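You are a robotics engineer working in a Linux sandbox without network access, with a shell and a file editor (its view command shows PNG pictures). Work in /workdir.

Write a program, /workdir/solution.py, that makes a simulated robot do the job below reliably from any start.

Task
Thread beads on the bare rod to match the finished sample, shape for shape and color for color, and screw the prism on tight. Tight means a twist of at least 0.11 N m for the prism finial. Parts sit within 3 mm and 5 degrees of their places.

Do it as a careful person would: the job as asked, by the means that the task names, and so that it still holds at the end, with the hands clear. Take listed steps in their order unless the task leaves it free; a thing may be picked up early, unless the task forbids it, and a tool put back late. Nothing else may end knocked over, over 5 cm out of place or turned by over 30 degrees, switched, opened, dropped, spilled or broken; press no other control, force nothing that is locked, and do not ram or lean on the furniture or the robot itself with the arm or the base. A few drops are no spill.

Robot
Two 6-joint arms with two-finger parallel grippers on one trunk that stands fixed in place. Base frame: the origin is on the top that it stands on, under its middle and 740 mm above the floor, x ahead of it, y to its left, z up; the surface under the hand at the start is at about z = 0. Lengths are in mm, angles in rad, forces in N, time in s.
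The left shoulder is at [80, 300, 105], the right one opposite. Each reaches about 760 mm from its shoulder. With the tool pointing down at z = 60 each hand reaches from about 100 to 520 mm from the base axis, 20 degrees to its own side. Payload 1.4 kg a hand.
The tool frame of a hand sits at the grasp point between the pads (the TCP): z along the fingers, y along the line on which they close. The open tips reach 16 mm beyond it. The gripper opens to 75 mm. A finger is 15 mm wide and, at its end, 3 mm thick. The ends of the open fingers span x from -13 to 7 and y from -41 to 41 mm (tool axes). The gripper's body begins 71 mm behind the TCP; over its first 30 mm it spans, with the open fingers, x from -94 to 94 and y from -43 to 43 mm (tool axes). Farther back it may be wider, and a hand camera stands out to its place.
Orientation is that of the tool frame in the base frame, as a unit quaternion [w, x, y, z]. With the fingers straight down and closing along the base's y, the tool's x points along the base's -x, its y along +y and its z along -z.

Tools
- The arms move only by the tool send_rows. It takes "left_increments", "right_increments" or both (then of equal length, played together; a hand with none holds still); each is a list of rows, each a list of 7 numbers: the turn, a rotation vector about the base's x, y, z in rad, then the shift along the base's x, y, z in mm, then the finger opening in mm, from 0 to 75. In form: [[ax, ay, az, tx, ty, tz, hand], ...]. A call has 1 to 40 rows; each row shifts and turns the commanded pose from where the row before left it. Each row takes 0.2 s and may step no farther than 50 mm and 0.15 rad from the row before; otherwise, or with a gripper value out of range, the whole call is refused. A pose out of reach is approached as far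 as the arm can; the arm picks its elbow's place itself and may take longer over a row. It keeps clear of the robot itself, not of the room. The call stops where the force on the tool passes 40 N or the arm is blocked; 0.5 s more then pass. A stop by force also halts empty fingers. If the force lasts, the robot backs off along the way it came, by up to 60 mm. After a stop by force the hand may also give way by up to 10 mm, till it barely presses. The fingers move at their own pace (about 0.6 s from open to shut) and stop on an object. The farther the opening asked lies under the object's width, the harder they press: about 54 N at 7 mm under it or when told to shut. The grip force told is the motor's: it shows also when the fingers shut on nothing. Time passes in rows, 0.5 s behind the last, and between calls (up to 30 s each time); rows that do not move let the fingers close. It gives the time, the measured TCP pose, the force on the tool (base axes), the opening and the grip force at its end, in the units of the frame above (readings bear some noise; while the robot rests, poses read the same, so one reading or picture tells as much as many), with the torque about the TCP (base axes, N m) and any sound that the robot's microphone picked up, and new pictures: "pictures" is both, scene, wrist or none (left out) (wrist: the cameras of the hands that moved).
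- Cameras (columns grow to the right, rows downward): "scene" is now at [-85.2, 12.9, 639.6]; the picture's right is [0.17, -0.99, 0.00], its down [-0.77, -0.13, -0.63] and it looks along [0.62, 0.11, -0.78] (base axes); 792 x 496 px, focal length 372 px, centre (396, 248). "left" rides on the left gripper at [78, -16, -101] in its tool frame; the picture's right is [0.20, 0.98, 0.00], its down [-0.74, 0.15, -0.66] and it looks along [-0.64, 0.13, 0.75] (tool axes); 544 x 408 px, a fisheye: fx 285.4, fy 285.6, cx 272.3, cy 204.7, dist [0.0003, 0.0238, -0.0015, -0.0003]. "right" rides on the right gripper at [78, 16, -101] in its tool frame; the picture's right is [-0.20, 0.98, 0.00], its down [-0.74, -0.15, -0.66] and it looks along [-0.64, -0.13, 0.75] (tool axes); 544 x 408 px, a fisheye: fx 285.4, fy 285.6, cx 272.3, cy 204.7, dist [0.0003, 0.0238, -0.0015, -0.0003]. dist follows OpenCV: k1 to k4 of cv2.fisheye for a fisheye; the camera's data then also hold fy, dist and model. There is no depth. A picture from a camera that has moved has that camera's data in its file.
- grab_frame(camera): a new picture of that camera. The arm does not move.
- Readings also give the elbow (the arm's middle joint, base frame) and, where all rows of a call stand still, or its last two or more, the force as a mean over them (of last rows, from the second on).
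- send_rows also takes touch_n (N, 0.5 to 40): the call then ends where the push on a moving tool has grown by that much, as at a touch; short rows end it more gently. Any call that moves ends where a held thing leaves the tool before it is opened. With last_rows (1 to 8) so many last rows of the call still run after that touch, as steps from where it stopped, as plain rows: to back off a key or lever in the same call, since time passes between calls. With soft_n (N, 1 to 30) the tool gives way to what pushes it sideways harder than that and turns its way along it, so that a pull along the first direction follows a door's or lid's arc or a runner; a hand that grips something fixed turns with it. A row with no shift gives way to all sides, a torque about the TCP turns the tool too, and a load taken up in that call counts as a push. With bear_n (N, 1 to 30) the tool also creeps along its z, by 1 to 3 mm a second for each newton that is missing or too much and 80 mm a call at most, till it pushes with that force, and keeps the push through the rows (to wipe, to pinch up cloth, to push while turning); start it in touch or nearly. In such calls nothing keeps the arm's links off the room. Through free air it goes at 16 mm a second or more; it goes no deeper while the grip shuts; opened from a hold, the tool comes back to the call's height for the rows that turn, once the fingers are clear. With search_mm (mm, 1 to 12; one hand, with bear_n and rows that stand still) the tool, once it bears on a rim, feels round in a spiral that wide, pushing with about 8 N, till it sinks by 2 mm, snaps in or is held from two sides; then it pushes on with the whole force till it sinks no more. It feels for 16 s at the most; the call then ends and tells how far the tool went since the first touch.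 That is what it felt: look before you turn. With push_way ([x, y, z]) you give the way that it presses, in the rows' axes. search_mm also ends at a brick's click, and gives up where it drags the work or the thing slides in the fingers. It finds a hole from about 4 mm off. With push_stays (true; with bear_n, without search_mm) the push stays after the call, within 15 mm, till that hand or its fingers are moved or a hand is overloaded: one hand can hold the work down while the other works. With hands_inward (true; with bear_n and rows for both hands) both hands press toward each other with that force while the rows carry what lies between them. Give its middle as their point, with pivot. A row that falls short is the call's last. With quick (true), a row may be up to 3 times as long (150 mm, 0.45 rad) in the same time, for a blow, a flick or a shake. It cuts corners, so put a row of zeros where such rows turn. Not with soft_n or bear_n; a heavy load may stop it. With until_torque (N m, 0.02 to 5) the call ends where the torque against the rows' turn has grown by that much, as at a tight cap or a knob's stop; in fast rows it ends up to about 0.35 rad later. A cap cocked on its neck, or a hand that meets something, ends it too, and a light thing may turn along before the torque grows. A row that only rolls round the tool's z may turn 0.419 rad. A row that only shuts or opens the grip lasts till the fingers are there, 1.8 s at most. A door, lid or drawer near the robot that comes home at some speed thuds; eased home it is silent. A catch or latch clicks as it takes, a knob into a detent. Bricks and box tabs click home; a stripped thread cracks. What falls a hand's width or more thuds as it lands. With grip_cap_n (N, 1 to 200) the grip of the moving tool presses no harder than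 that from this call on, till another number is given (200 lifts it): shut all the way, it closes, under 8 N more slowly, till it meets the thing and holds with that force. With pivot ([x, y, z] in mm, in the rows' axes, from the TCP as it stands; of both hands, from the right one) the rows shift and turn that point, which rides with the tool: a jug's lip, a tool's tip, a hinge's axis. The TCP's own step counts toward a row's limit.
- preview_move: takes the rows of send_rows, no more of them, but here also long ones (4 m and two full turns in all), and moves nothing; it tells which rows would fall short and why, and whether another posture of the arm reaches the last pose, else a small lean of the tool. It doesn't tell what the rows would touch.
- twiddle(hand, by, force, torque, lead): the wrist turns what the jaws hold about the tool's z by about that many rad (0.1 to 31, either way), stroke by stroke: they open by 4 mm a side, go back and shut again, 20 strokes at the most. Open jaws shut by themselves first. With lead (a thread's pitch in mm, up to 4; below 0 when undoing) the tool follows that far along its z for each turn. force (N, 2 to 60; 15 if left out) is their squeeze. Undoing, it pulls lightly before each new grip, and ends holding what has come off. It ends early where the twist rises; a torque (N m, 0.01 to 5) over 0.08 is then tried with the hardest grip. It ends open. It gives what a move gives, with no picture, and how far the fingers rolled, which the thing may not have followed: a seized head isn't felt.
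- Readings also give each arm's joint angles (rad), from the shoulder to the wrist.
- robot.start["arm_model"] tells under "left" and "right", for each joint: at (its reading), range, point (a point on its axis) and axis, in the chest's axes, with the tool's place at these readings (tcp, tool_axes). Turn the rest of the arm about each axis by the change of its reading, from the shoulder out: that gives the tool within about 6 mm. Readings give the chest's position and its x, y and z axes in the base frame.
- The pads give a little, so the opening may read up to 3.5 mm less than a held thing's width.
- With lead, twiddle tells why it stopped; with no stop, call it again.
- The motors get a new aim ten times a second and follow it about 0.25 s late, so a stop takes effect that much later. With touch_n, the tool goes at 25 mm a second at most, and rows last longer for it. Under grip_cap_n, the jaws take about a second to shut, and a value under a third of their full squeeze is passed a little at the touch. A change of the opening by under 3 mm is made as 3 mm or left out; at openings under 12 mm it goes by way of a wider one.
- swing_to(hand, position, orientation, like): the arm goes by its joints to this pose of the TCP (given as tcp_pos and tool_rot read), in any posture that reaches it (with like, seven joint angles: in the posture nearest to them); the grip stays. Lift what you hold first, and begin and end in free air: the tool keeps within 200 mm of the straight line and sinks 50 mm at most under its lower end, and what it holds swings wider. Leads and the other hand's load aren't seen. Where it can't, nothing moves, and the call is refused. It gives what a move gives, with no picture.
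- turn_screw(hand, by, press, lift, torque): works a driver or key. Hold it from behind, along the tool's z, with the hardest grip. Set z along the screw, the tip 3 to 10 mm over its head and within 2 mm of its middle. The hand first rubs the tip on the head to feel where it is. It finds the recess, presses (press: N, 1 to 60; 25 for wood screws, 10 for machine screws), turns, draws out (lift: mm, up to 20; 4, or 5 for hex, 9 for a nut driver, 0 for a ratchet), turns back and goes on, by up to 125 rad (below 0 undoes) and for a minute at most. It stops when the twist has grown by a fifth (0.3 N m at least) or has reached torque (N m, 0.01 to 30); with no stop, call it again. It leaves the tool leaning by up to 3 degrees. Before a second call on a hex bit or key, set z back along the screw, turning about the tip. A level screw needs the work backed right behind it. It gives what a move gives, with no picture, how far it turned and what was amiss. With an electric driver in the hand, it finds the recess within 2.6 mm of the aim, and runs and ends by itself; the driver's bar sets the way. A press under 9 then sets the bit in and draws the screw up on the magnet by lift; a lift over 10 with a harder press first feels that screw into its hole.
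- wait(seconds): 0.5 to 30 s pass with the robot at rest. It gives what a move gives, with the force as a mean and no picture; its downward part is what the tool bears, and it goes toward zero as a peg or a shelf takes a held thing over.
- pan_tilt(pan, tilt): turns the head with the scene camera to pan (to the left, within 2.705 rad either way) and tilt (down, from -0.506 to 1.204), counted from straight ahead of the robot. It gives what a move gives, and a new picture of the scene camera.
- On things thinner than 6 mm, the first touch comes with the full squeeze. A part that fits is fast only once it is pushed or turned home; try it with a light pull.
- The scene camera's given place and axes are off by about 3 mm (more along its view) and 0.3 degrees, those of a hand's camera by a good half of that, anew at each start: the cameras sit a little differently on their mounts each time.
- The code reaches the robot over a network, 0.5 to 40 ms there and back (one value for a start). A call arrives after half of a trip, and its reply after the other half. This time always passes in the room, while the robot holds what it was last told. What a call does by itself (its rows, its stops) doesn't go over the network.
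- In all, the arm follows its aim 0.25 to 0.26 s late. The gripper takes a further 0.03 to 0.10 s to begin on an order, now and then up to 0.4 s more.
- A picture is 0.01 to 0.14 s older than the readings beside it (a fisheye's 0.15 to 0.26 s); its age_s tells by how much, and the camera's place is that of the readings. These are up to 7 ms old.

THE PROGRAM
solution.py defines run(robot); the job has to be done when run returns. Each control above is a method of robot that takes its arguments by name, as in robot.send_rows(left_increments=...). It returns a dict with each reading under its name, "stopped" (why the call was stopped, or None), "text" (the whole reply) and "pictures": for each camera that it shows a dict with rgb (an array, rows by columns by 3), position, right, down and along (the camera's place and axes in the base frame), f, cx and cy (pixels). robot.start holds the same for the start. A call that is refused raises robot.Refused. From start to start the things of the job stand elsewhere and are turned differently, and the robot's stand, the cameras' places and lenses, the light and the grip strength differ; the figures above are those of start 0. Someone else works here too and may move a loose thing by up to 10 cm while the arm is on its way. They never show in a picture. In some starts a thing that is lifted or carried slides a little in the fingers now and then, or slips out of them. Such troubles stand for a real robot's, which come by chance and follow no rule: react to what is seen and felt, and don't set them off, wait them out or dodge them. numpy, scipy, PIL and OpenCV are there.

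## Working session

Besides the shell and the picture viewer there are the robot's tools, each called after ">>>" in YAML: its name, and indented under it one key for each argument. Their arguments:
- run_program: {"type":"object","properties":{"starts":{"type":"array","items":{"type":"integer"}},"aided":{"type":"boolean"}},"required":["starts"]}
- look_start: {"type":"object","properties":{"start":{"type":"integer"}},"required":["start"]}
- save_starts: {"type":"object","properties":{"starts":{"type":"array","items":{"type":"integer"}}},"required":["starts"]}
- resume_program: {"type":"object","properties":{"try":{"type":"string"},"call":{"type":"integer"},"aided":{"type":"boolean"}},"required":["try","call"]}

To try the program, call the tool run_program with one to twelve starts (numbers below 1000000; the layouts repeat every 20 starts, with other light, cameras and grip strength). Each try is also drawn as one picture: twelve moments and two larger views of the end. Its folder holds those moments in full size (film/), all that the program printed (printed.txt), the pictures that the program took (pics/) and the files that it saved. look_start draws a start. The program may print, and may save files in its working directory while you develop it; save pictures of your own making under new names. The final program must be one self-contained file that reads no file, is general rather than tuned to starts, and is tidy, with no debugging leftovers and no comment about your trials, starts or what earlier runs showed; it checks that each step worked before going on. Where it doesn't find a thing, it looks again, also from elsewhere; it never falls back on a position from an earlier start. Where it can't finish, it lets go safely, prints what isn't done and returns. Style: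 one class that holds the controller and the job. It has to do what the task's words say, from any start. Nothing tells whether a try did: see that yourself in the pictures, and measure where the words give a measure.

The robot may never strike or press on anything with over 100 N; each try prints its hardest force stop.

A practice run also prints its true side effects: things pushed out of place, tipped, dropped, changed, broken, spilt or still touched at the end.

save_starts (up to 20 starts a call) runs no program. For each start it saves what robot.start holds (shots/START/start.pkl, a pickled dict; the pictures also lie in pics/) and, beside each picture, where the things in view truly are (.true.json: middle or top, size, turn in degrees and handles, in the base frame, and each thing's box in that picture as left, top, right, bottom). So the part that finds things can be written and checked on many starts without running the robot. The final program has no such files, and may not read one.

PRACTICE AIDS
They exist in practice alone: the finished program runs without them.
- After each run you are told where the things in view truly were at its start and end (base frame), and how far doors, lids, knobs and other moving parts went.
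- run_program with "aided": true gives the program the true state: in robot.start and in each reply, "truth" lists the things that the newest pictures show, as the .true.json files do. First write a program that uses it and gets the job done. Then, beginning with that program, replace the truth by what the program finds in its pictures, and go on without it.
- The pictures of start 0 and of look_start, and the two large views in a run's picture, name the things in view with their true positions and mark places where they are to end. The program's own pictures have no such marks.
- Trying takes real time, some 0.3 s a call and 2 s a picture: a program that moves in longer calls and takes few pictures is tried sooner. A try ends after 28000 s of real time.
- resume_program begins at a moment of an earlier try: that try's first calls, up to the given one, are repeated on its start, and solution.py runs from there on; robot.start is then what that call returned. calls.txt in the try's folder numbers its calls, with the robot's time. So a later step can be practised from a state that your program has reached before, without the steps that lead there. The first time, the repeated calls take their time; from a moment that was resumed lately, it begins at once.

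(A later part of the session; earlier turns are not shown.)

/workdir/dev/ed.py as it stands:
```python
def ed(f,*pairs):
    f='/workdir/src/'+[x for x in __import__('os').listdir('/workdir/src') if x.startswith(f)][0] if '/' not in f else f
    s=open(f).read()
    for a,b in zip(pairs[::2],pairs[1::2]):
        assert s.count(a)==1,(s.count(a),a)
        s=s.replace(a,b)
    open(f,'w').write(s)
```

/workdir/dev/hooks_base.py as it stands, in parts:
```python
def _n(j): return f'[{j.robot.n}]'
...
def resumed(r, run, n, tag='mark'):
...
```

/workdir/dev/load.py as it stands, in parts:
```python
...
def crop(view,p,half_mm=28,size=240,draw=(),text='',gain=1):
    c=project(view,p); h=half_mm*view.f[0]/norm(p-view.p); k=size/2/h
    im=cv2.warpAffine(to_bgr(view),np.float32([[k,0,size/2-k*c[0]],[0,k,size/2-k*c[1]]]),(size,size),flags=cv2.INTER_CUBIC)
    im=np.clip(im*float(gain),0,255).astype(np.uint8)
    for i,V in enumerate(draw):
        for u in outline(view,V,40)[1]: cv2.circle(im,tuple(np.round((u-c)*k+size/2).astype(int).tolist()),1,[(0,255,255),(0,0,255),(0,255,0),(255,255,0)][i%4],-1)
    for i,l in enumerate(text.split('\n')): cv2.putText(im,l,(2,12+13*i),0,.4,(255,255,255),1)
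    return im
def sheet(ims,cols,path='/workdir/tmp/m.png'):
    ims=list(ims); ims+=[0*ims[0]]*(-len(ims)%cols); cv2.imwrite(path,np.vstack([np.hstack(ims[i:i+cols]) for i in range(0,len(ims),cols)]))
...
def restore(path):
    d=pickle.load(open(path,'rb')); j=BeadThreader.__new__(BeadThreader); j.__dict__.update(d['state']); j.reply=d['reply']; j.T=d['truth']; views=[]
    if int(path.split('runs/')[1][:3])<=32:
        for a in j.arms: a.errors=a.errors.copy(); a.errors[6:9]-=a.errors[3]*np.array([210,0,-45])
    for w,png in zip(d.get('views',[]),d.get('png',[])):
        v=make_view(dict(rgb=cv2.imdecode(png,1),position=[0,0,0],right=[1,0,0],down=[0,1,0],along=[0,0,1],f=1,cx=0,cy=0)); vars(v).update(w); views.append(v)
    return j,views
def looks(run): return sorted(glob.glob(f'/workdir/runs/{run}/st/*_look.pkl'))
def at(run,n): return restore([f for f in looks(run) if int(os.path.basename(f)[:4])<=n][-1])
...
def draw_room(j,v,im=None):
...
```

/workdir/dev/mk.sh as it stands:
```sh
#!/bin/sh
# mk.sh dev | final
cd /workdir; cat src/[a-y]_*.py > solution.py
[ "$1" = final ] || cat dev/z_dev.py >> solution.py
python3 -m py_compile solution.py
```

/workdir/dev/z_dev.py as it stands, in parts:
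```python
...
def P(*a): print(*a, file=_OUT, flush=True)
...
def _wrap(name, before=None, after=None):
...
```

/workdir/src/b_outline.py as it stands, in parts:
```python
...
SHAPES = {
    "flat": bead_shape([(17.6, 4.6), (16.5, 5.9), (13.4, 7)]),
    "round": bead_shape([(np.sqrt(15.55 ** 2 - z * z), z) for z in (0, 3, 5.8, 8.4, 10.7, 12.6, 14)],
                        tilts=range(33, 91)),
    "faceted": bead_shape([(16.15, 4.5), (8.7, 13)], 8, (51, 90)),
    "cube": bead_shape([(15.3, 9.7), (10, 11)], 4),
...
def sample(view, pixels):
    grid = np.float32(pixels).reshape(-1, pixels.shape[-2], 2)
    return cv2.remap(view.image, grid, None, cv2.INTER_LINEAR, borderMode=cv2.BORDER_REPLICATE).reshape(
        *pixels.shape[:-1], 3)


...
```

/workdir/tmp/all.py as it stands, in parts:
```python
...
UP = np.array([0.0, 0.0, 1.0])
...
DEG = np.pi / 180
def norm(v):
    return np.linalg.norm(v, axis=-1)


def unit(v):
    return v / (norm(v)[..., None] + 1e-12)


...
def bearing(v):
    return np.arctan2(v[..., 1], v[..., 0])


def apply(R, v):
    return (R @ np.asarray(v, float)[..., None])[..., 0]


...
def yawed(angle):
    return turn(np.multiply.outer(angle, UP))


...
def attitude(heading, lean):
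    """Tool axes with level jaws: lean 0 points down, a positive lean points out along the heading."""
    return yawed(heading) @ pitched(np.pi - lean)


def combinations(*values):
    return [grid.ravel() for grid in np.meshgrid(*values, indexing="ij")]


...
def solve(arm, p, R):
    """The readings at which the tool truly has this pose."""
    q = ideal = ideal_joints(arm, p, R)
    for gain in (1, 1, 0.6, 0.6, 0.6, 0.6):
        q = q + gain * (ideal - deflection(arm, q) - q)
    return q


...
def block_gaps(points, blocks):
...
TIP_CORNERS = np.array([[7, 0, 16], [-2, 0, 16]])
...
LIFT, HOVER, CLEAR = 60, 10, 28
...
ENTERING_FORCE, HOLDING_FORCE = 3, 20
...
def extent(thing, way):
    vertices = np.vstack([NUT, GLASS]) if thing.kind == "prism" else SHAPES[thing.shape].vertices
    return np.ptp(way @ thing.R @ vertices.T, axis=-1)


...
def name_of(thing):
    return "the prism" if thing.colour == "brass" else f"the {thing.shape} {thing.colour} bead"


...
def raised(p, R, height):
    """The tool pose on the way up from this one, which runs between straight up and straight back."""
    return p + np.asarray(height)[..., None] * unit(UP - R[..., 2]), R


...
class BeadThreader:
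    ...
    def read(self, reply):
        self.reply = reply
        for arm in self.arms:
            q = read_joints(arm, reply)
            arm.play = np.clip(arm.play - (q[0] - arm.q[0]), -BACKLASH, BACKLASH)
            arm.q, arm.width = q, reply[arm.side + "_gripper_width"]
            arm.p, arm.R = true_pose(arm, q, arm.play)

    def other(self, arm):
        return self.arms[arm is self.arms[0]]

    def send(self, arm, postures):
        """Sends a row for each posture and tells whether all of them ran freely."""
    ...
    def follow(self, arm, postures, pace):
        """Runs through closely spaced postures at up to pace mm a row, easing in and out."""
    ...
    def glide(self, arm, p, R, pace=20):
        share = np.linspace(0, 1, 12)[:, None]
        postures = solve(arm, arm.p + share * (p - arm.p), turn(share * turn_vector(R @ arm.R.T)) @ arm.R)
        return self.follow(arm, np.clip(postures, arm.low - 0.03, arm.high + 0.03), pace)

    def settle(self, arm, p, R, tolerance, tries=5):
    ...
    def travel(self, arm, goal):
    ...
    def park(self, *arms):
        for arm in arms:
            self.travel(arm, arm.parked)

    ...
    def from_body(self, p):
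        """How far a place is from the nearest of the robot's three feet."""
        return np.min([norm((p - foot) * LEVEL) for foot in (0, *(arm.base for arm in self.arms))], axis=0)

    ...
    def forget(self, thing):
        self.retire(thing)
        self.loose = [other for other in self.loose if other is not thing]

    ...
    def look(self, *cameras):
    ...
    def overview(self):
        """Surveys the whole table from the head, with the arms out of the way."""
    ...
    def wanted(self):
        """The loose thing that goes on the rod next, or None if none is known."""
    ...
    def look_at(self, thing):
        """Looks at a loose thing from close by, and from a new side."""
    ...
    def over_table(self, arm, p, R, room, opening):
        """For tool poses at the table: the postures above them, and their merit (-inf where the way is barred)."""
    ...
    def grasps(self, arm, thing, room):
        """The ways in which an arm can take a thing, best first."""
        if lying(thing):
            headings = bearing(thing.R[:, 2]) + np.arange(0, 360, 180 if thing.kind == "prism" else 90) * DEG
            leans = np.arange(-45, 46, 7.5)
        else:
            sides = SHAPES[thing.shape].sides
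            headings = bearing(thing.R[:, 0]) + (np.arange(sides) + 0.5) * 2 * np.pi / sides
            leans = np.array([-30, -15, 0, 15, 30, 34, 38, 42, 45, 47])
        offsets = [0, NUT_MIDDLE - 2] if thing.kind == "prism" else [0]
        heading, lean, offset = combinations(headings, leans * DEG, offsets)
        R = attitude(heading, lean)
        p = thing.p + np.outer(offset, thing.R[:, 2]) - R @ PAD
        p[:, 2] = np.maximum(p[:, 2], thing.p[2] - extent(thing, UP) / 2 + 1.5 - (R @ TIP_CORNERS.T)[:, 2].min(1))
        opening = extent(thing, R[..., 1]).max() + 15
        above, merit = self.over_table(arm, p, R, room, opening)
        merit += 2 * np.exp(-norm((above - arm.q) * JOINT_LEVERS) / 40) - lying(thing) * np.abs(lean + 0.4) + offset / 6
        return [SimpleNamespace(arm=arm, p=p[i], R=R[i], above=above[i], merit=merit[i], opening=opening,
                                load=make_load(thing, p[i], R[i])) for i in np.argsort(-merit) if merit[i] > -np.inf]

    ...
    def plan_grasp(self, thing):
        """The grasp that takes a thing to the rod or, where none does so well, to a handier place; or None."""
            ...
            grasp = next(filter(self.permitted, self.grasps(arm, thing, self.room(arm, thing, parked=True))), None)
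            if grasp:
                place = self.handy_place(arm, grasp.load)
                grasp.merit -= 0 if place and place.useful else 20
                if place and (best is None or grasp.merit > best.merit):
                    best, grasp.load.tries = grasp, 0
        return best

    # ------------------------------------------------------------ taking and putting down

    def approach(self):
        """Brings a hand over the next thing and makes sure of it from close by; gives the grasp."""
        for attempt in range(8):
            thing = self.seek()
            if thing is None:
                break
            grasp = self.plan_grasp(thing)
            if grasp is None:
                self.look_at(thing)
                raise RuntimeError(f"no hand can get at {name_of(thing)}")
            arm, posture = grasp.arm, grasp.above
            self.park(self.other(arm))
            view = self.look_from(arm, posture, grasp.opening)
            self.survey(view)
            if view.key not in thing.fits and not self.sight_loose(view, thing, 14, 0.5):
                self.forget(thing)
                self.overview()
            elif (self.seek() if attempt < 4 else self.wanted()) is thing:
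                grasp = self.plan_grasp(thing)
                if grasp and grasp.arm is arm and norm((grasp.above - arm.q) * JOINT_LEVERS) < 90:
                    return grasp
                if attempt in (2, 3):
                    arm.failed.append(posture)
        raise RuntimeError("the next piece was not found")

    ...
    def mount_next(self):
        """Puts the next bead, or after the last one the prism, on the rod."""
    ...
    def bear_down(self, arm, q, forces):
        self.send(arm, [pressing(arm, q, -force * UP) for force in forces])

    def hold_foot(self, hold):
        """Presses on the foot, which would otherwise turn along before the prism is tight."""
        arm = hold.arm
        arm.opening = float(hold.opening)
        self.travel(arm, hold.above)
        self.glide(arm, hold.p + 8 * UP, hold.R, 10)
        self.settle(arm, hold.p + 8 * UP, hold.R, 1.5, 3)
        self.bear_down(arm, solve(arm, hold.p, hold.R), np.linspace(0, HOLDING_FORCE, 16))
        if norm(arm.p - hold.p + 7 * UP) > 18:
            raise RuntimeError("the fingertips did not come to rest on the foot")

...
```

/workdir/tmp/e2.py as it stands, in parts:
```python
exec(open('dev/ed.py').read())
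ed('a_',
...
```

```bash
cd /workdir && cp -r src src_bak35 && cat > tmp/e35.py <<'EOF'
exec(open('dev/ed.py').read())
ed('g_', '''            headings = bearing(thing.R[:, 2]) + np.arange(0, 360, 180 if thing.kind == "prism" else 90) * DEG
''', '''            step = {"prism": 180, "round": 30}.get(thing.shape, 90)
            headings = bearing(thing.R[:, 2]) + np.arange(0, 360, step) * DEG
''',
'''    # ------------------------------------------------------------ taking and putting down
''', '''    def ways_out(self, thing):
        """The free shifts along the table after which a hand can get at a thing, each followed by its merit."""
        rooms = [(arm, self.room(arm, thing, parked=True)) for arm in self.arms]
        for length, heading in zip(*combinations([30, 60, 110], np.arange(0, 360, 15) * DEG)):
            path = thing.p + np.linspace(0, length, 12)[:, None] * yawed(heading)[:, 0]
            gaps = np.minimum(block_gaps(path, rooms[0][1].blocks), self.from_body(path) - 45)
            if gaps.min() > min(gaps[0] - 1, 18):
                moved = SimpleNamespace(**{**vars(thing), "p": path[-1]})
                merits = [grasp.merit for arm, room in rooms for grasp in self.grasps(arm, moved, room)]
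                if merits:
                    yield np.r_[moved.p - thing.p, max(merits) + np.minimum(gaps, 35).mean() / 4 - length / 15]

    def plan_drag(self, thing):
        """The best pose from which the fingertips can draw a thing by its top along one of its ways out, or None."""
        ways, drags, count, opening = list(self.ways_out(thing)), [], 3000, 6
        for arm in self.arms if ways else ():
            way, merit = np.split(self.random.choice(ways, count), [3], axis=1)
            R = attitude(self.random.uniform(-np.pi, np.pi, count), self.random.uniform(-1, 1.1, count))
            tip = apply(R, TIP_CORNERS[np.argmin(R[:, 2] @ TIP_CORNERS.T, axis=1)])
            p, room = thing.p + extent(thing, UP) / 2 * UP - tip, self.room(arm, thing, parked=True)
            (above, first), (_, last) = (self.over_table(arm, end, R, room, opening) for end in (p, p + way))
            merit = merit[:, 0] + np.minimum(first, last) + np.abs((unit(way) * R[..., 1]).sum(1))
            drags += [SimpleNamespace(arm=arm, p=p[i], R=R[i], above=above[i], merit=merit[i], opening=opening,
                                      way=way[i]) for i in np.argsort(-merit)[:12] if merit[i] > -np.inf]
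        return next(filter(self.permitted, sorted(drags, key=lambda drag: -drag.merit)), None)

    # ------------------------------------------------------------ taking and putting down

    def hover_over(self, touch):
        """Brings the fingertips to rest just over what they are to press on."""
        touch.arm.opening = float(touch.opening)
        self.travel(touch.arm, touch.above)
        self.glide(touch.arm, touch.p + 8 * UP, touch.R, 10)
        self.settle(touch.arm, touch.p + 8 * UP, touch.R, 1.5, 3)

    def draw_out(self, thing):
        """Draws a thing with the fingertips from a place where no hand can grip it."""
        drag = self.plan_drag(thing)
        if drag is None:
            raise RuntimeError(f"no hand can get at {name_of(thing)}")
        self.park(self.other(drag.arm))
        self.hover_over(drag)
        self.forget(thing)
        self.glide(drag.arm, drag.p - 6 * UP, drag.R, 3)
        self.follow(drag.arm, solve(drag.arm, np.linspace(drag.p, drag.p + drag.way, 12) - 6 * UP, drag.R), 3)
        self.glide(drag.arm, *raised(drag.p + drag.way, drag.R, LIFT), 10)
''',
'''            if grasp is None:
                self.look_at(thing)
                raise RuntimeError(f"no hand can get at {name_of(thing)}")
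''', '''            if grasp is None:
                self.look_at(thing)
                if self.wanted() is thing and self.plan_grasp(thing) is None:
                    self.draw_out(thing)
                self.overview()
                continue
''',
'''        arm = hold.arm
        arm.opening = float(hold.opening)
        self.travel(arm, hold.above)
        self.glide(arm, hold.p + 8 * UP, hold.R, 10)
        self.settle(arm, hold.p + 8 * UP, hold.R, 1.5, 3)
        self.bear_down(arm, solve(arm, hold.p, hold.R), np.linspace(0, HOLDING_FORCE, 16))
        if norm(arm.p - hold.p + 7 * UP) > 18:
''', '''        self.hover_over(hold)
        self.bear_down(hold.arm, solve(hold.arm, hold.p, hold.R), np.linspace(0, HOLDING_FORCE, 16))
        if norm(hold.arm.p - hold.p + 7 * UP) > 18:
''')
EOF
python3 tmp/e35.py && sh dev/mk.sh dev && cat dev/load.py && grep -v 'stops so far' runs/034_start56/out.txt | sed -n '/\[34[0-9]\]/,$p' | head -30; ls runs/034_start56/st | sed -n '/035/,$p' | head -20
```

```text
import glob,pickle,json,sys,time,os
_s=''.join(open(_f).read() for _f in sorted(glob.glob('/workdir/src/[a-y]_*.py'))); open('/workdir/tmp/all.py','w').write(_s); exec(compile(_s,'/workdir/tmp/all.py','exec'))
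np.set_printoptions(precision=2,suppress=True,linewidth=190)
def readpic(path):
    j=json.load(open(path+'.json')); j['rgb']=cv2.imread(path+'.png')[...,::-1].copy(); return j
def truth_of(s):
    T=[]
    for c in('scene','left','right'):
        j=json.load(open(f'/workdir/shots/{s}/pics/000_{c}.true.json'))
        for t in (j if isinstance(j,list) else j['things']):
            if not any(t['name']==u['name'] and t['centre']==u['centre'] for u in T): T.append(t)
    return T
def to_bgr(view): return np.clip(view.image@np.linalg.inv(OPPONENT),0,255).astype(np.uint8)[...,::-1].copy()
def crop(view,p,half_mm=28,size=240,draw=(),text='',gain=1):
    c=project(view,p); h=half_mm*view.f[0]/norm(p-view.p); k=size/2/h
    im=cv2.warpAffine(to_bgr(view),np.float32([[k,0,size/2-k*c[0]],[0,k,size/2-k*c[1]]]),(size,size),flags=cv2.INTER_CUBIC)
    im=np.clip(im*float(gain),0,255).astype(np.uint8)
    for i,V in enumerate(draw):
        for u in outline(view,V,40)[1]: cv2.circle(im,tuple(np.round((u-c)*k+size/2).astype(int).tolist()),1,[(0,255,255),(0,0,255),(0,255,0),(255,255,0)][i%4],-1)
    for i,l in enumerate(text.split('\n')): cv2.putText(im,l,(2,12+13*i),0,.4,(255,255,255),1)
    return im
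def sheet(ims,cols,path='/workdir/tmp/m.png'):
    ims=list(ims); ims+=[0*ims[0]]*(-len(ims)%cols); cv2.imwrite(path,np.vstack([np.hstack(ims[i:i+cols]) for i in range(0,len(ims),cols)]))
exec(open('/workdir/dev/cal.py').read())
def cal_arm(s,h):
    a=make_arm(pickle.load(open(f'/workdir/shots/{s}/start.pkl','rb')),h); e=np.array(CAL[s,h]); e[:6]*=a.signs
    e[6:9]-=np.cross([e[9],e[10],0],[0,0,64]); a.errors=e; return a
def old_views(run,s):
    L=pickle.load(open(f'/workdir/runs/{run}/log.pkl','rb')); A={h:cal_arm(s,h) for h in('left','right')}
    files={h:sorted(glob.glob(f'/workdir/runs/{run}/pics/*_{h}.png')) for h in A}; idx={h:0 for h in A}; out={}
    for n,k,o in L:
        if 'left_tcp_pos' in o:
            for a in A.values():
                q=read_joints(a,o); a.play=np.clip(a.play-(q[0]-a.q[0]),-BACKLASH,BACKLASH); a.q=q
        for h in (o.get('pictures') or {}):
            if h in A:
                f=files[h][idx[h]][:-4]; idx[h]+=1
                v=make_view(readpic(f)); v.p,v.R=eye_pose(A[h],A[h].q,A[h].play); v.tools={g:true_pose(A[g],A[g].q,A[g].play) for g in A}; out[os.path.basename(f)]=v
    return out
def plane(v,o,ex,ey,r,k=10,step=5,gain=1):
    x,y=np.meshgrid(np.arange(r[0],r[1],1/k),np.arange(r[2],r[3],1/k))
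    im=cv2.remap(to_bgr(v),np.float32(project(v,o+x[...,None]*ex+y[...,None]*ey)),None,cv2.INTER_CUBIC); im=np.clip(im*float(gain),0,255).astype(np.uint8)
    for a in range(r[0],r[1],step):
        for b in range(r[2],r[3],step): cv2.circle(im,(int((a-r[0])*k),int((b-r[2])*k)),2 if a%(2*step)==0==b%(2*step) else 1,(0,0,255) if a==0 or b==0 else (0,255,0),-1)
    return im
def restore(path):
    d=pickle.load(open(path,'rb')); j=BeadThreader.__new__(BeadThreader); j.__dict__.update(d['state']); j.reply=d['reply']; j.T=d['truth']; views=[]
    if int(path.split('runs/')[1][:3])<=32:
        for a in j.arms: a.errors=a.errors.copy(); a.errors[6:9]-=a.errors[3]*np.array([210,0,-45])
    for w,png in zip(d.get('views',[]),d.get('png',[])):
        v=make_view(dict(rgb=cv2.imdecode(png,1),position=[0,0,0],right=[1,0,0],down=[0,1,0],along=[0,0,1],f=1,cx=0,cy=0)); vars(v).update(w); views.append(v)
    return j,views
def looks(run): return sorted(glob.glob(f'/workdir/runs/{run}/st/*_look.pkl'))
def at(run,n): return restore([f for f in looks(run) if int(os.path.basename(f)[:4])<=n][-1])
COL={'onyx':'black','moonstone':'white','amethyst':'violet','lapis':'blue','amber':'amber','jade':'green','rose':'pink'}
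def draw_room(j,v,im=None):
    im=to_bgr(v) if im is None else im
    for b in j.clutter:
        c=np.array([[1,1,0],[1,-1,0],[-1,-1,0],[-1,1,0]])*[b[3]+b[5],b[4]+b[5],0]@yawed(b[2]).T+[b[0],b[1],0]
        cv2.polylines(im,[project(v,c).round().astype(np.int32)],True,(0,0,255))
    for t in j.loose:
        for V in ([NUT,GLASS] if t.kind=='prism' else [SHAPES[t.shape].vertices]):
            for u in outline(v,V@t.R.T+t.p,16)[1]: cv2.circle(im,tuple(u.round().astype(int).tolist()),1,(0,255,255),-1)
    return im
class Refused(Exception): pass
[340] t=541 survey scene eye [-89.  -0. 634.] n=10 res [1.  0.5 0.3] med 0.26 loose 8 former 8
[343] t=548 survey right eye [ 343. -138.  100.] n=2 res [0.8 0.7] med 0.72 loose 8 former 8
[343] APPROACH the barrel green bead [473.9 -55.8  13. ] tilt 0 right lean 42 merit 14.2 
[346]   settle [-0.4 -0.4 -0.3]
[347]   settle [0.5 0.1 1.2]
[350]   settle [0.8 0.4 0.2]
[352] TAKEN width 23.0 24.2 [ 1.2 -0.   6. ]
  [353] TEXT ['heard: thud', 'stopped in row 6 (right hand): the held thing left the tool; the commanded pose is now the measured one']
  [353] !! send: the barrel green bead left the fingers
[356] t=566 survey scene eye [-89.  -0. 634.] n=9 res [0.5 0.4 0.3] med 0.24 loose 7 former 9
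[359] t=573 survey right eye [ 334. -104.  216.] n=4 res [0.6 0.2 0.1] med 0.14 loose 8 former 9
[362] t=577 survey right eye [424. -42. 112.] n=2 res [1.1 0.4] med 0.72 loose 8 former 9
[365] t=581 survey right eye [ 487. -119.  135.] n=4 res [0.7 0.6 0.1] med 0.35 loose 8 former 9
  [365] !! approach: no hand can get at the barrel green bead
[368] t=587 survey scene eye [-89.  -0. 634.] n=9 res [0.4 0.4 0.3] med 0.19 loose 8 former 9
[371] t=595 survey left eye [400.  40. 161.] n=1 res [1.3] med 1.29 loose 8 former 9
  [371] !! approach: no hand can get at the barrel green bead
[374] t=602 survey scene eye [-90.  -0. 634.] n=9 res [0.4 0.4 0.3] med 0.22 loose 8 former 9
[377] t=609 survey right eye [449. -87. 125.] n=2 res [0.9 0.7] med 0.78 loose 8 former 9
  [377] !! approach: no hand can get at the barrel green bead
[380] t=615 survey scene eye [-90.  -0. 634.] n=9 res [0.4 0.4 0.3] med 0.21 loose 8 former 9
[383] t=622 survey left eye [419.   4. 101.] n=1 res [0.7] med 0.68 loose 8 former 9
  [383] !! approach: no hand can get at the barrel green bead
[386] t=631 survey scene eye [-90.  -0. 634.] n=9 res [0.5 0.4 0.3] med 0.20 loose 8 former 9
[389] t=638 survey right eye [437. -66. 124.] n=2 res [1.  0.6] med 0.80 loose 8 former 9
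  [389] !! approach: no hand can get at the barrel green bead
[392] t=644 survey scene eye [-90.  -0. 634.] n=9 res [0.4 0.4 0.3] med 0.20 loose 8 former 9
[395] t=652 survey right eye [432. -50. 113.] n=2 res [0.7 0.5] med 0.62 loose 8 former 9
  [395] !! approach: no hand can get at the barrel green bead
[398] t=658 survey scene eye [-90.  -0. 634.] n=9 res [0.4 0.4 0.3] med 0.19 loose 8 former 9
0035_look.pkl
0038_look.pkl
0041_look.pkl
0044_look.pkl
0047_look.pkl
0050_look.pkl
0052_look.pkl
0055_look.pkl
0058_look.pkl
0060_look.pkl
0063_look.pkl
0066_look.pkl
0069_look.pkl
0072_look.pkl
0075_look.pkl
0078_look.pkl
0082_look.pkl
0085_look.pkl
0088_look.pkl
0089_mark.pkl
```

```bash
cd /workdir && cat > tmp/t35.py <<'EOF'
exec(open('dev/load.py').read())
BeadThreader.permitted=lambda s,g:True
j,v=at('034_start56',371)
t=j.wanted(); print(name_of(t),t.p,t.R[:,2], j.sample.p, bearing(j.sample.R[:,0])/DEG)
t0=time.time(); W=np.array(list(j.ways_out(t))); print(W[np.argsort(-W[:,3])][:6], len(W), time.time()-t0)
for k in range(3):
    t0=time.time(); d=j.plan_drag(t); print(d and (d.arm.side,d.way,d.p,d.R[:,1],d.R[:,2],d.merit),time.time()-t0)
print(j.plan_grasp(t))
cv2.imwrite('tmp/m.png',draw_room(j,v[0]))
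EOF
python3 tmp/t35.py
```

```text
the barrel green bead [533.31  78.83  12.09] [-0.53 -0.85 -0.  ] [493.23 142.5   31.  ] 55.11109733827782
[[  0.   -60.     0.    10.25]
 [ 30.   -51.96   0.    10.11]
 [ 15.53 -57.96   0.     9.95]
 [-15.53 -57.96   0.     9.66]
 [ 51.96 -30.     0.     9.43]
 [ 42.43 -42.43   0.     9.42]] 21 0.26641416549682617
('right', array([ 30.  , -51.96,   0.  ]), array([530.04,  74.69,  40.83]), array([-0.79,  0.62,  0.  ]), array([ 0.41,  0.52, -0.75]), np.float64(15.489011349668699)) 0.9464757442474365
('right', array([ 30.  , -51.96,   0.  ]), array([529.48,  71.88,  39.74]), array([-0.88,  0.48,  0.  ]), array([ 0.37,  0.68, -0.63]), np.float64(15.309991398734425)) 0.9701142311096191
('right', array([ 30.  , -51.96,   0.  ]), array([529.17,  72.85,  40.06]), array([-0.82,  0.57,  0.  ]), array([ 0.42,  0.61, -0.67]), np.float64(15.39355896680367)) 0.9147253036499023
None
```

View /workdir/tmp/m.png

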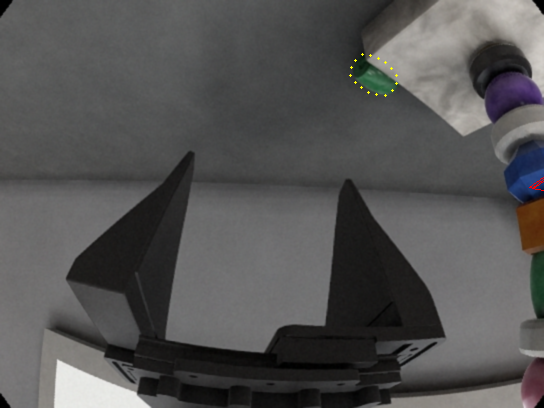

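```bash
cd /workdir && cat >> dev/hooks_base.py <<'EOF'
_wrap('plan_drag', after=lambda j, d, t: P(_n(j), 'DRAG', name_of(t), t.p, d and (d.arm.side, d.way, d.p, d.R[:, 1] * 10, d.R[:, 2] * 10, round(d.merit, 1))))
_wrap('draw_out', after=lambda j, d, t: P(_n(j), 'DRAGGED'))
EOF
cat > dev/hooks.py <<'EOF'
exec(open('/workdir/dev/hooks_base.py').read())
def main(r):
    j = resumed(r, '034_start56', 371, 'look')
    f = BeadThreader.draw_out
    def logged(j, t):
        s = j.follow
        def g(arm, *a):
            o = s(arm, *a); P(_n(j), '   at', arm.p, j.reply[arm.side + '_force'], arm.width); return o
        j.follow = g
        try: f(j, t)
        finally: del j.follow
    BeadThreader.draw_out = logged
    j.mount_next()
EOF
sh dev/mk.sh dev
```

```text
(no output)
```

>>> resume_program:
  try: "034_start56"
  call: 371
  aided: true

```text
start 56: the program ran to its end; ended at 1075 s after 233 calls; force stops 0; side effects: none; picture: runs/035_start56/film.png
truly, at the start (base frame, mm): marble foot middle [310.0, -33.0, 132.0], turned -89.0 degrees; flat onyx bead middle [139.0, 126.0, 7.0], turned -69.0 degrees; round amethyst bead middle [260.0, 185.0, 14.0], turned 143.0 degrees; flat moonstone bead middle [306.0, -139.0, 7.0], turned -55.0 degrees; faceted lapis bead middle [469.0, 319.0, 13.0], turned -155.0 degrees; cube amber bead middle [154.0, -29.0, 11.0], turned 22.0 degrees; barrel jade bead middle [472.0, -55.0, 13.0], turned 10.0 degrees; flat moonstone bead middle [236.0, 127.0, 7.0], turned -84.0 degrees; round rose quartz bead middle [134.0, 44.0, 14.0], turned -47.0 degrees; cube lapis bead middle [248.0, 249.0, 11.0], turned -62.0 degrees; faceted amethyst bead middle [416.0, -6.0, 13.0], turned -72.0 degrees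; prism finial middle [87.0, -174.0, 17.0], turned 3.0 degrees; medium ring cone middle [312.0, -405.0, 34.0], turned -90.0 degrees; finished sample middle [491.0, 144.0, 158.0], turned -125.0 degrees; barrel amber bead middle [323.0, 139.0, 13.0], turned -53.0 degrees; square post middle [392.0, -470.0, 14.0], turned 4.0 degrees
truly, at the end (base frame, mm): marble foot middle [310.0, -33.0, 132.0], turned -89.0 degrees; flat onyx bead middle [311.0, -33.0, 43.0], turned -112.0 degrees; round amethyst bead middle [310.0, -33.0, 64.0], turned 114.0 degrees; flat moonstone bead middle [311.0, -33.0, 85.0], turned -48.0 degrees; faceted lapis bead middle [310.0, -33.0, 105.0], turned 148.0 degrees; cube amber bead middle [310.0, -34.0, 128.0], turned 81.0 degrees; barrel jade bead middle [311.0, -33.0, 152.0], turned 29.0 degrees; flat moonstone bead middle [236.0, 127.0, 7.0], turned -84.0 degrees; round rose quartz bead middle [134.0, 44.0, 14.0], turned -47.0 degrees; cube lapis bead middle [248.0, 249.0, 11.0], turned -62.0 degrees; faceted amethyst bead middle [416.0, -6.0, 13.0], turned -72.0 degrees; prism finial middle [87.0, -174.0, 17.0], turned 3.0 degrees; barrel amber bead middle [323.0, 139.0, 13.0], turned -53.0 degrees; round jade bead middle [404.0, -118.0, 14.0], turned -154.0 degrees; finished sample middle [491.0, 144.0, 158.0], turned -125.0 degrees
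A setback: the next piece was not found.
```

```bash
cd /workdir && grep -v 'stops so far' runs/035_start56/out.txt | grep -v survey | head -90
```

```text
[377] DRAG the barrel green bead [533.1  78.6  12.1] ('right', array([ 15.5, -58. ,   0. ]), array([529.1,  73.4,  40.4]), array([-7.9,  6.1,  0. ]), array([ 4.4,  5.7, -7. ]), np.float64(16.0))
[378]    at [516.3  52.9  91.6] [1.7, 2.4, 0.8] 8.2
[379]    at [531.1  72.1  52.8] [0.8, 0.9, 0.4] 6.1
[381]   settle [-0.2 -1.  -1.3]
[382]    at [529.8  74.6  37.4] [-0.1, 0.2, 0.3] 6.1
[383]    at [542.5  19.2  27.3] [0.8, 0.6, 0.1] 6.1
[384]    at [527.9   0.9  88.1] [1.5, 1.3, -0.1] 6.1
[384] DRAGGED
[396] DRAG the barrel green bead [532.9  79.5  12.1] ('right', array([ 30., -52.,   0.]), array([530.4,  76.5,  41.2]), array([-7.7,  6.4,  0. ]), array([ 3.8,  4.6, -8. ]), np.float64(15.3))
[397]    at [515.5  64.5 101. ] [2.7, 1.5, 0.3] 14.6
[398]    at [531.2  75.9  55.2] [-1.1, -1.0, 0.3] 6.5
[399]   settle [ 0.4 -1.  -1.7]
[400]    at [533.6  77.5  38.2] [0.4, 1.1, 1.1] 6.5
[401]    at [558.8  27.2  29.5] [0.9, 0.7, 0.0] 6.5
[402]    at [546.   12.9  89.4] [0.0, 0.2, -0.7] 6.5
[402] DRAGGED
[414] DRAG the barrel green bead [539.9  74.7  12.1] ('right', array([ 21.2, -21.2,   0. ]), array([537.1,  69.5,  40.6]), array([-8.8,  4.7,  0. ]), array([ 3.2,  6.1, -7.2]), np.float64(19.4))
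[415]    at [524.6  51.1  99.8] [0.7, -0.2, 0.6] 5.5
[416]    at [536.4  66.4  52. ] [-0.7, -1.4, -0.4] 5.5
[419]   settle [1.3 0.6 0. ]
[420]    at [539.8  71.7  37.6] [0.5, 0.8, 0.6] 5.5
[421]    at [556.1  52.5  34.8] [0.1, -1.1, -0.2] 5.5
[422]    at [546.2  33.   88.9] [-2.4, -2.6, -0.2] 5.5
[422] DRAGGED
[435] DRAG the barrel green bead [548.3  70.4  12.1] ('right', array([ 15., -26.,   0.]), array([543.9,  63.1,  39.4]), array([-8.6,  5.1,  0. ]), array([ 4.1,  6.8, -6.1]), np.float64(21.6))
[436]    at [528.6  42.4  96. ] [2.4, 2.0, -0.5] 8.6
[437]    at [543.7  60.1  50.8] [-0.7, -0.2, 0.3] 6.8
[440]   settle [ 1.1 -0.6 -1.4]
[441]    at [544.5  63.2  35.9] [-1.9, -1.5, 0.0] 6.8
[442]    at [556.4  42.   34.1] [-1.2, 0.4, 0.3] 6.8
[443]    at [542.4  19.3  87.2] [-0.7, 0.1, -0.4] 6.8
[443] DRAGGED
[462] DRAG the barrel green bead [548.9  72.9  12.1] ('right', array([ 15., -26.,   0.]), array([545.3,  68.5,  40.7]), array([-7.8,  6.3,  0. ]), array([ 4.2,  5.3, -7.4]), np.float64(21.8))
[463]    at [338.7 394.6 415.4] [0.3, -1.0, 0.6] 75.0
[464]    at [533.8  47.9 101.4] [-0.6, 0.0, -0.5] 6.7
[465]    at [545.9  65.9  53.2] [-1.9, -0.7, -1.7] 6.7
[468]   settle [ 0.7 -0.1 -0.1]
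[469]    at [549.   70.3  37.4] [1.1, -0.6, 1.4] 6.7
[470]    at [558.7  47.   29.7] [0.6, 0.8, 0.5] 6.7
[471]    at [545.4  28.8  86.8] [-0.5, -0.2, 0.1] 6.7
[471] DRAGGED
[484] DRAG the barrel green bead [549.   73.3  12.1] ('right', array([ 21.2, -21.2,   0. ]), array([545.7,  65.8,  39.6]), array([-9.2,  4. ,  0. ]), array([ 3.2,  7.2, -6.2]), np.float64(21.6))
[485]    at [537.2  39.8  91.4] [-2.5, -0.4, 0.5] 8.0
[486]    at [545.1  63.8  50.2] [-1.0, -0.2, 0.8] 6.1
[487]   settle [ 0.5 -0.8  1.7]
[488]    at [548.3  66.2  36.8] [0.2, 0.8, 1.5] 6.1
[489]    at [566.4  47.9  36.7] [-1.0, -0.9, 0.9] 6.1
[490]    at [556.9  25.1  86.4] [-0.1, 0.9, 0.1] 6.1
[490] DRAGGED
[500] DRAG the barrel green bead [548.5  72.3  12.1] ('right', array([ 21.2, -21.2,   0. ]), array([544.8,  64.8,  39.5]), array([-9. ,  4.4,  0. ]), array([ 3.5,  7.1, -6.1]), np.float64(21.6))
[501]    at [338.4 393.  418.3] [-0.4, -0.7, 1.2] 75.0
[502]    at [533.2  38.6  89.7] [-2.1, -0.9, -1.1] 6.1
[503]    at [544.   62.2  44.3] [-1.2, -0.5, 0.2] 6.1
[505]   settle [ 1.2 -0.1 -1.3]
[506]    at [547.4  65.5  36.8] [0.9, -0.3, 0.0] 6.1
[507]    at [563.8  48.4  34.3] [-1.0, -0.4, -0.5] 6.1
[508]    at [552.5  24.3  85.2] [0.3, 0.4, 0.1] 6.1
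[508] DRAGGED
[524] DRAG the barrel green bead [548.   72.4  12.1] ('right', array([ 15., -26.,   0.]), array([544. ,  66.3,  40.1]), array([-8.3,  5.6,  0. ]), array([ 4.1,  6.2, -6.7]), np.float64(21.7))
[525]    at [338.3 394.2 414.5] [1.0, 0.0, 0.8] 75.0
[526]    at [529.9  43.3  92.6] [1.6, 0.8, -0.2] 7.0
[527]    at [543.5  64.3  46.3] [-1.2, -0.7, 0.3] 7.0
[530]   settle [ 0.7 -0.1 -0.3]
[531]    at [544.7  66.7  37.7] [0.2, 0.1, -0.7] 7.0
[532]    at [557.1  45.7  35.3] [-0.2, -0.1, 0.1] 7.0
[533]    at [543.1  24.4  88. ] [-1.1, -1.2, -0.3] 7.0
[533] DRAGGED
  [536] !! approach: the next piece was not found
[543] APPROACH the barrel green bead [555.2  65.   12.1] tilt 90 right lean 38 merit 4.5 relay
[544]   settle [ 0.   0.3 -2.4]
[548]   settle [-0.5 -0.5 -2.5]
[550]   settle [ 0.3 -0.6  0.2]
[552] TAKEN width 22.6 24.2 [-0.4  0.   7.4]
[555]   settle [-0.2  1.1  1.7]
[558] PUT [ 348.6 -269.8   12.1]
[567] APPROACH the barrel green bead [ 352.4 -269.9   12.1] tilt 90 right lean -7 merit 14.1 
[568]   settle [ 0.3  0.8 -0.9]
[569]   settle [ 0.8  0.2 -0.1]
[573]   settle [-0.7  0.8 -1.1]
[575] TAKEN width 22.6 24.2 [-0.8 -0.   5.8]
[577]   settle [-0.9  0.4 -1.2]
[579]   load [-1.1  0.2  4.4] [0.3 0.5 0. ] end [292.3 -51.8 290.7] m 0.03
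[579]   rod [314.6 -31.3 263.5] [1.8 0.8 0. ] [array([-0., -0., -0.])] m [0.55]
[580]   settle [-1.2  0.2  1.2]
[584]   rod [313.5 -33.6 262.4] [ 0.7 -1.6 -1.1] [array([0.1, 0. , 0.2]), array([-0.1,  0.1, -0.5])] m [0.64, 0.71]
[584]   load [-2.1 -0.   5.5] [0.9 0.7 0. ] end [312.3 -31.3 275.3] m 0.62
[588]   settle [-0.   0.2  0.4]
[595] ENTER None [ 0.1  0.2 -7.2] h 47
[598]   load [-2.  -0.   5.6] [0.1 1.3 0. ] end [313.6 -33.5 255. ] m 0.51
  [600] TEXT ['heard: thud']
```

```bash
cd /workdir && cat > dev/hooks.py <<'EOF'
exec(open('/workdir/dev/hooks_base.py').read())
def main(r):
    j = resumed(r, '034_start56', 371, 'look')
    j.overview(); thing = j.wanted(); j.look_at(thing)
    drag = j.plan_drag(thing); arm = drag.arm
    j.park(j.other(arm)); j.hover_over(drag)
    def note(): j.look(arm); P(_n(j), arm.p, arm.p - drag.p, j.reply[arm.side + '_force'], [t['centre'] for t in r.T['barrel jade bead']])
    note()
    for z in (2, -2, -6, -10):
        j.send(arm, solve(arm, drag.p + z * UP, drag.R)); note()
    for s in (4, 8, 12, 18, 24, 30, 40):
        j.send(arm, 2 * [solve(arm, drag.p - 10 * UP + s * unit(drag.way), drag.R)]); note()
EOF
sh dev/mk.sh dev
```

```text
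(no output)
```

>>> resume_program:
  try: "034_start56"
  call: 371
  aided: true

```text
start 56: the program ran to its end; ended at 637 s after 44 calls; force stops 0; side effects: none; picture: runs/036_start56/film.png
truly, at the start (base frame, mm): marble foot middle [310.0, -33.0, 132.0], turned -89.0 degrees; flat onyx bead middle [139.0, 126.0, 7.0], turned -69.0 degrees; round amethyst bead middle [260.0, 185.0, 14.0], turned 143.0 degrees; flat moonstone bead middle [306.0, -139.0, 7.0], turned -55.0 degrees; faceted lapis bead middle [469.0, 319.0, 13.0], turned -155.0 degrees; cube amber bead middle [154.0, -29.0, 11.0], turned 22.0 degrees; barrel jade bead middle [472.0, -55.0, 13.0], turned 10.0 degrees; flat moonstone bead middle [236.0, 127.0, 7.0], turned -84.0 degrees; round rose quartz bead middle [134.0, 44.0, 14.0], turned -47.0 degrees; cube lapis bead middle [248.0, 249.0, 11.0], turned -62.0 degrees; faceted amethyst bead middle [416.0, -6.0, 13.0], turned -72.0 degrees; prism finial middle [87.0, -174.0, 17.0], turned 3.0 degrees; medium ring cone middle [312.0, -405.0, 34.0], turned -90.0 degrees; finished sample middle [491.0, 144.0, 158.0], turned -125.0 degrees; barrel amber bead middle [323.0, 139.0, 13.0], turned -53.0 degrees; square post middle [392.0, -470.0, 14.0], turned 4.0 degrees
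truly, at the end (base frame, mm): marble foot middle [310.0, -33.0, 132.0], turned -89.0 degrees; flat onyx bead middle [310.0, -34.0, 43.0], turned -112.0 degrees; round amethyst bead middle [310.0, -33.0, 64.0], turned 114.0 degrees; flat moonstone bead middle [311.0, -33.0, 85.0], turned -49.0 degrees; faceted lapis bead middle [310.0, -33.0, 105.0], turned 148.0 degrees; cube amber bead middle [311.0, -33.0, 129.0], turned 80.0 degrees; barrel jade bead middle [532.0, 82.0, 12.0], turned -28.0 degrees; flat moonstone bead middle [236.0, 127.0, 7.0], turned -84.0 degrees; round rose quartz bead middle [134.0, 44.0, 14.0], turned -47.0 degrees; cube lapis bead middle [248.0, 249.0, 11.0], turned -62.0 degrees; faceted amethyst bead middle [416.0, -6.0, 13.0], turned -72.0 degrees; prism finial middle [87.0, -174.0, 17.0], turned 3.0 degrees; finished sample middle [491.0, 144.0, 158.0], turned -125.0 degrees; round jade bead middle [404.0, -118.0, 14.0], turned -154.0 degrees; barrel amber bead middle [323.0, 139.0, 13.0], turned -53.0 degrees; supply carton middle [657.0, 440.0, 40.0], turned -86.0 degrees
```

```bash
cd /workdir && grep -v 'stops so far' runs/036_start56/out.txt | head -40; cat > tmp/t.py <<'EOF'
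exec(open('dev/load.py').read())
ims=[]
for f in looks('036_start56')[-12:]:
    j,v=restore(f); t=j.wanted(); a=j.arms[1]
    im=crop(v[0],t.p+8*UP,40,300,draw=[SHAPES[t.shape].vertices@t.R.T+t.p],text=f[-13:-9],gain=2); ims.append(im)
sheet(ims,4)
EOF
python3 tmp/t.py
```

```text
[374] t=601 survey scene eye [-89.  -1. 634.] n=9 res [0.4 0.4 0.3] med 0.21 loose 8 former 9
[377] t=608 survey right eye [451. -89. 124.] n=2 res [1.  0.3] med 0.63 loose 8 former 9
[377] DRAG the barrel green bead [533.   78.6  12.1] ('right', array([ 15.5, -58. ,   0. ]), array([529. ,  73.4,  40.4]), array([-7.9,  6.1,  0. ]), array([ 4.4,  5.7, -7. ]), np.float64(15.9))
[380]   settle [ 0.7 -0.8 -0.6]
[382] [529.5  72.8  48.1] [ 0.5 -0.6  7.7] [-1.2, -0.9, 0.4] [[532.0, 82.0, 12.0]]
[385] [531.3  73.7  46.7] [2.3 0.3 6.4] [0.6, 0.3, 1.3] [[532.0, 82.0, 12.0]]
[388] [531.   73.4  41.8] [2.  0.1 1.4] [-0.2, -0.9, -0.3] [[532.0, 82.0, 12.0]]
[391] [531.3  74.1  38. ] [ 2.3  0.8 -2.4] [-0.4, -0.3, -0.1] [[532.0, 82.0, 12.0]]
[394] [532.9  75.3  37.1] [ 3.9  1.9 -3.3] [-0.3, 0.3, -0.4] [[532.0, 82.0, 12.0]]
[397] [533.6  76.2  36.8] [ 4.6  2.9 -3.5] [0.1, 0.9, 1.2] [[532.0, 82.0, 12.0]]
[400] [534.7  74.3  36.7] [ 5.7  1.  -3.6] [1.0, 1.1, 1.6] [[532.0, 82.0, 12.0]]
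[403] [536.6  70.4  36.8] [ 7.6 -2.9 -3.6] [0.5, 0.3, 1.4] [[532.0, 81.0, 12.0]]
[406] [537.8  65.1  37.2] [ 8.8 -8.2 -3.2] [0.4, 0.6, 1.1] [[532.0, 80.0, 13.0]]
[409] [537.   56.2  31.1] [  8.  -17.1  -9.3] [0.8, 0.5, 0.0] [[532.0, 82.0, 12.0]]
[412] [537.4  48.6  25.8] [  8.4 -24.7 -14.6] [-0.4, 0.5, -1.5] [[532.0, 82.0, 12.0]]
[415] [538.9  38.7  24. ] [  9.9 -34.6 -16.4] [0.7, -0.2, 0.1] [[532.0, 82.0, 12.0]]
calls 415 real 34 cpu 4
```

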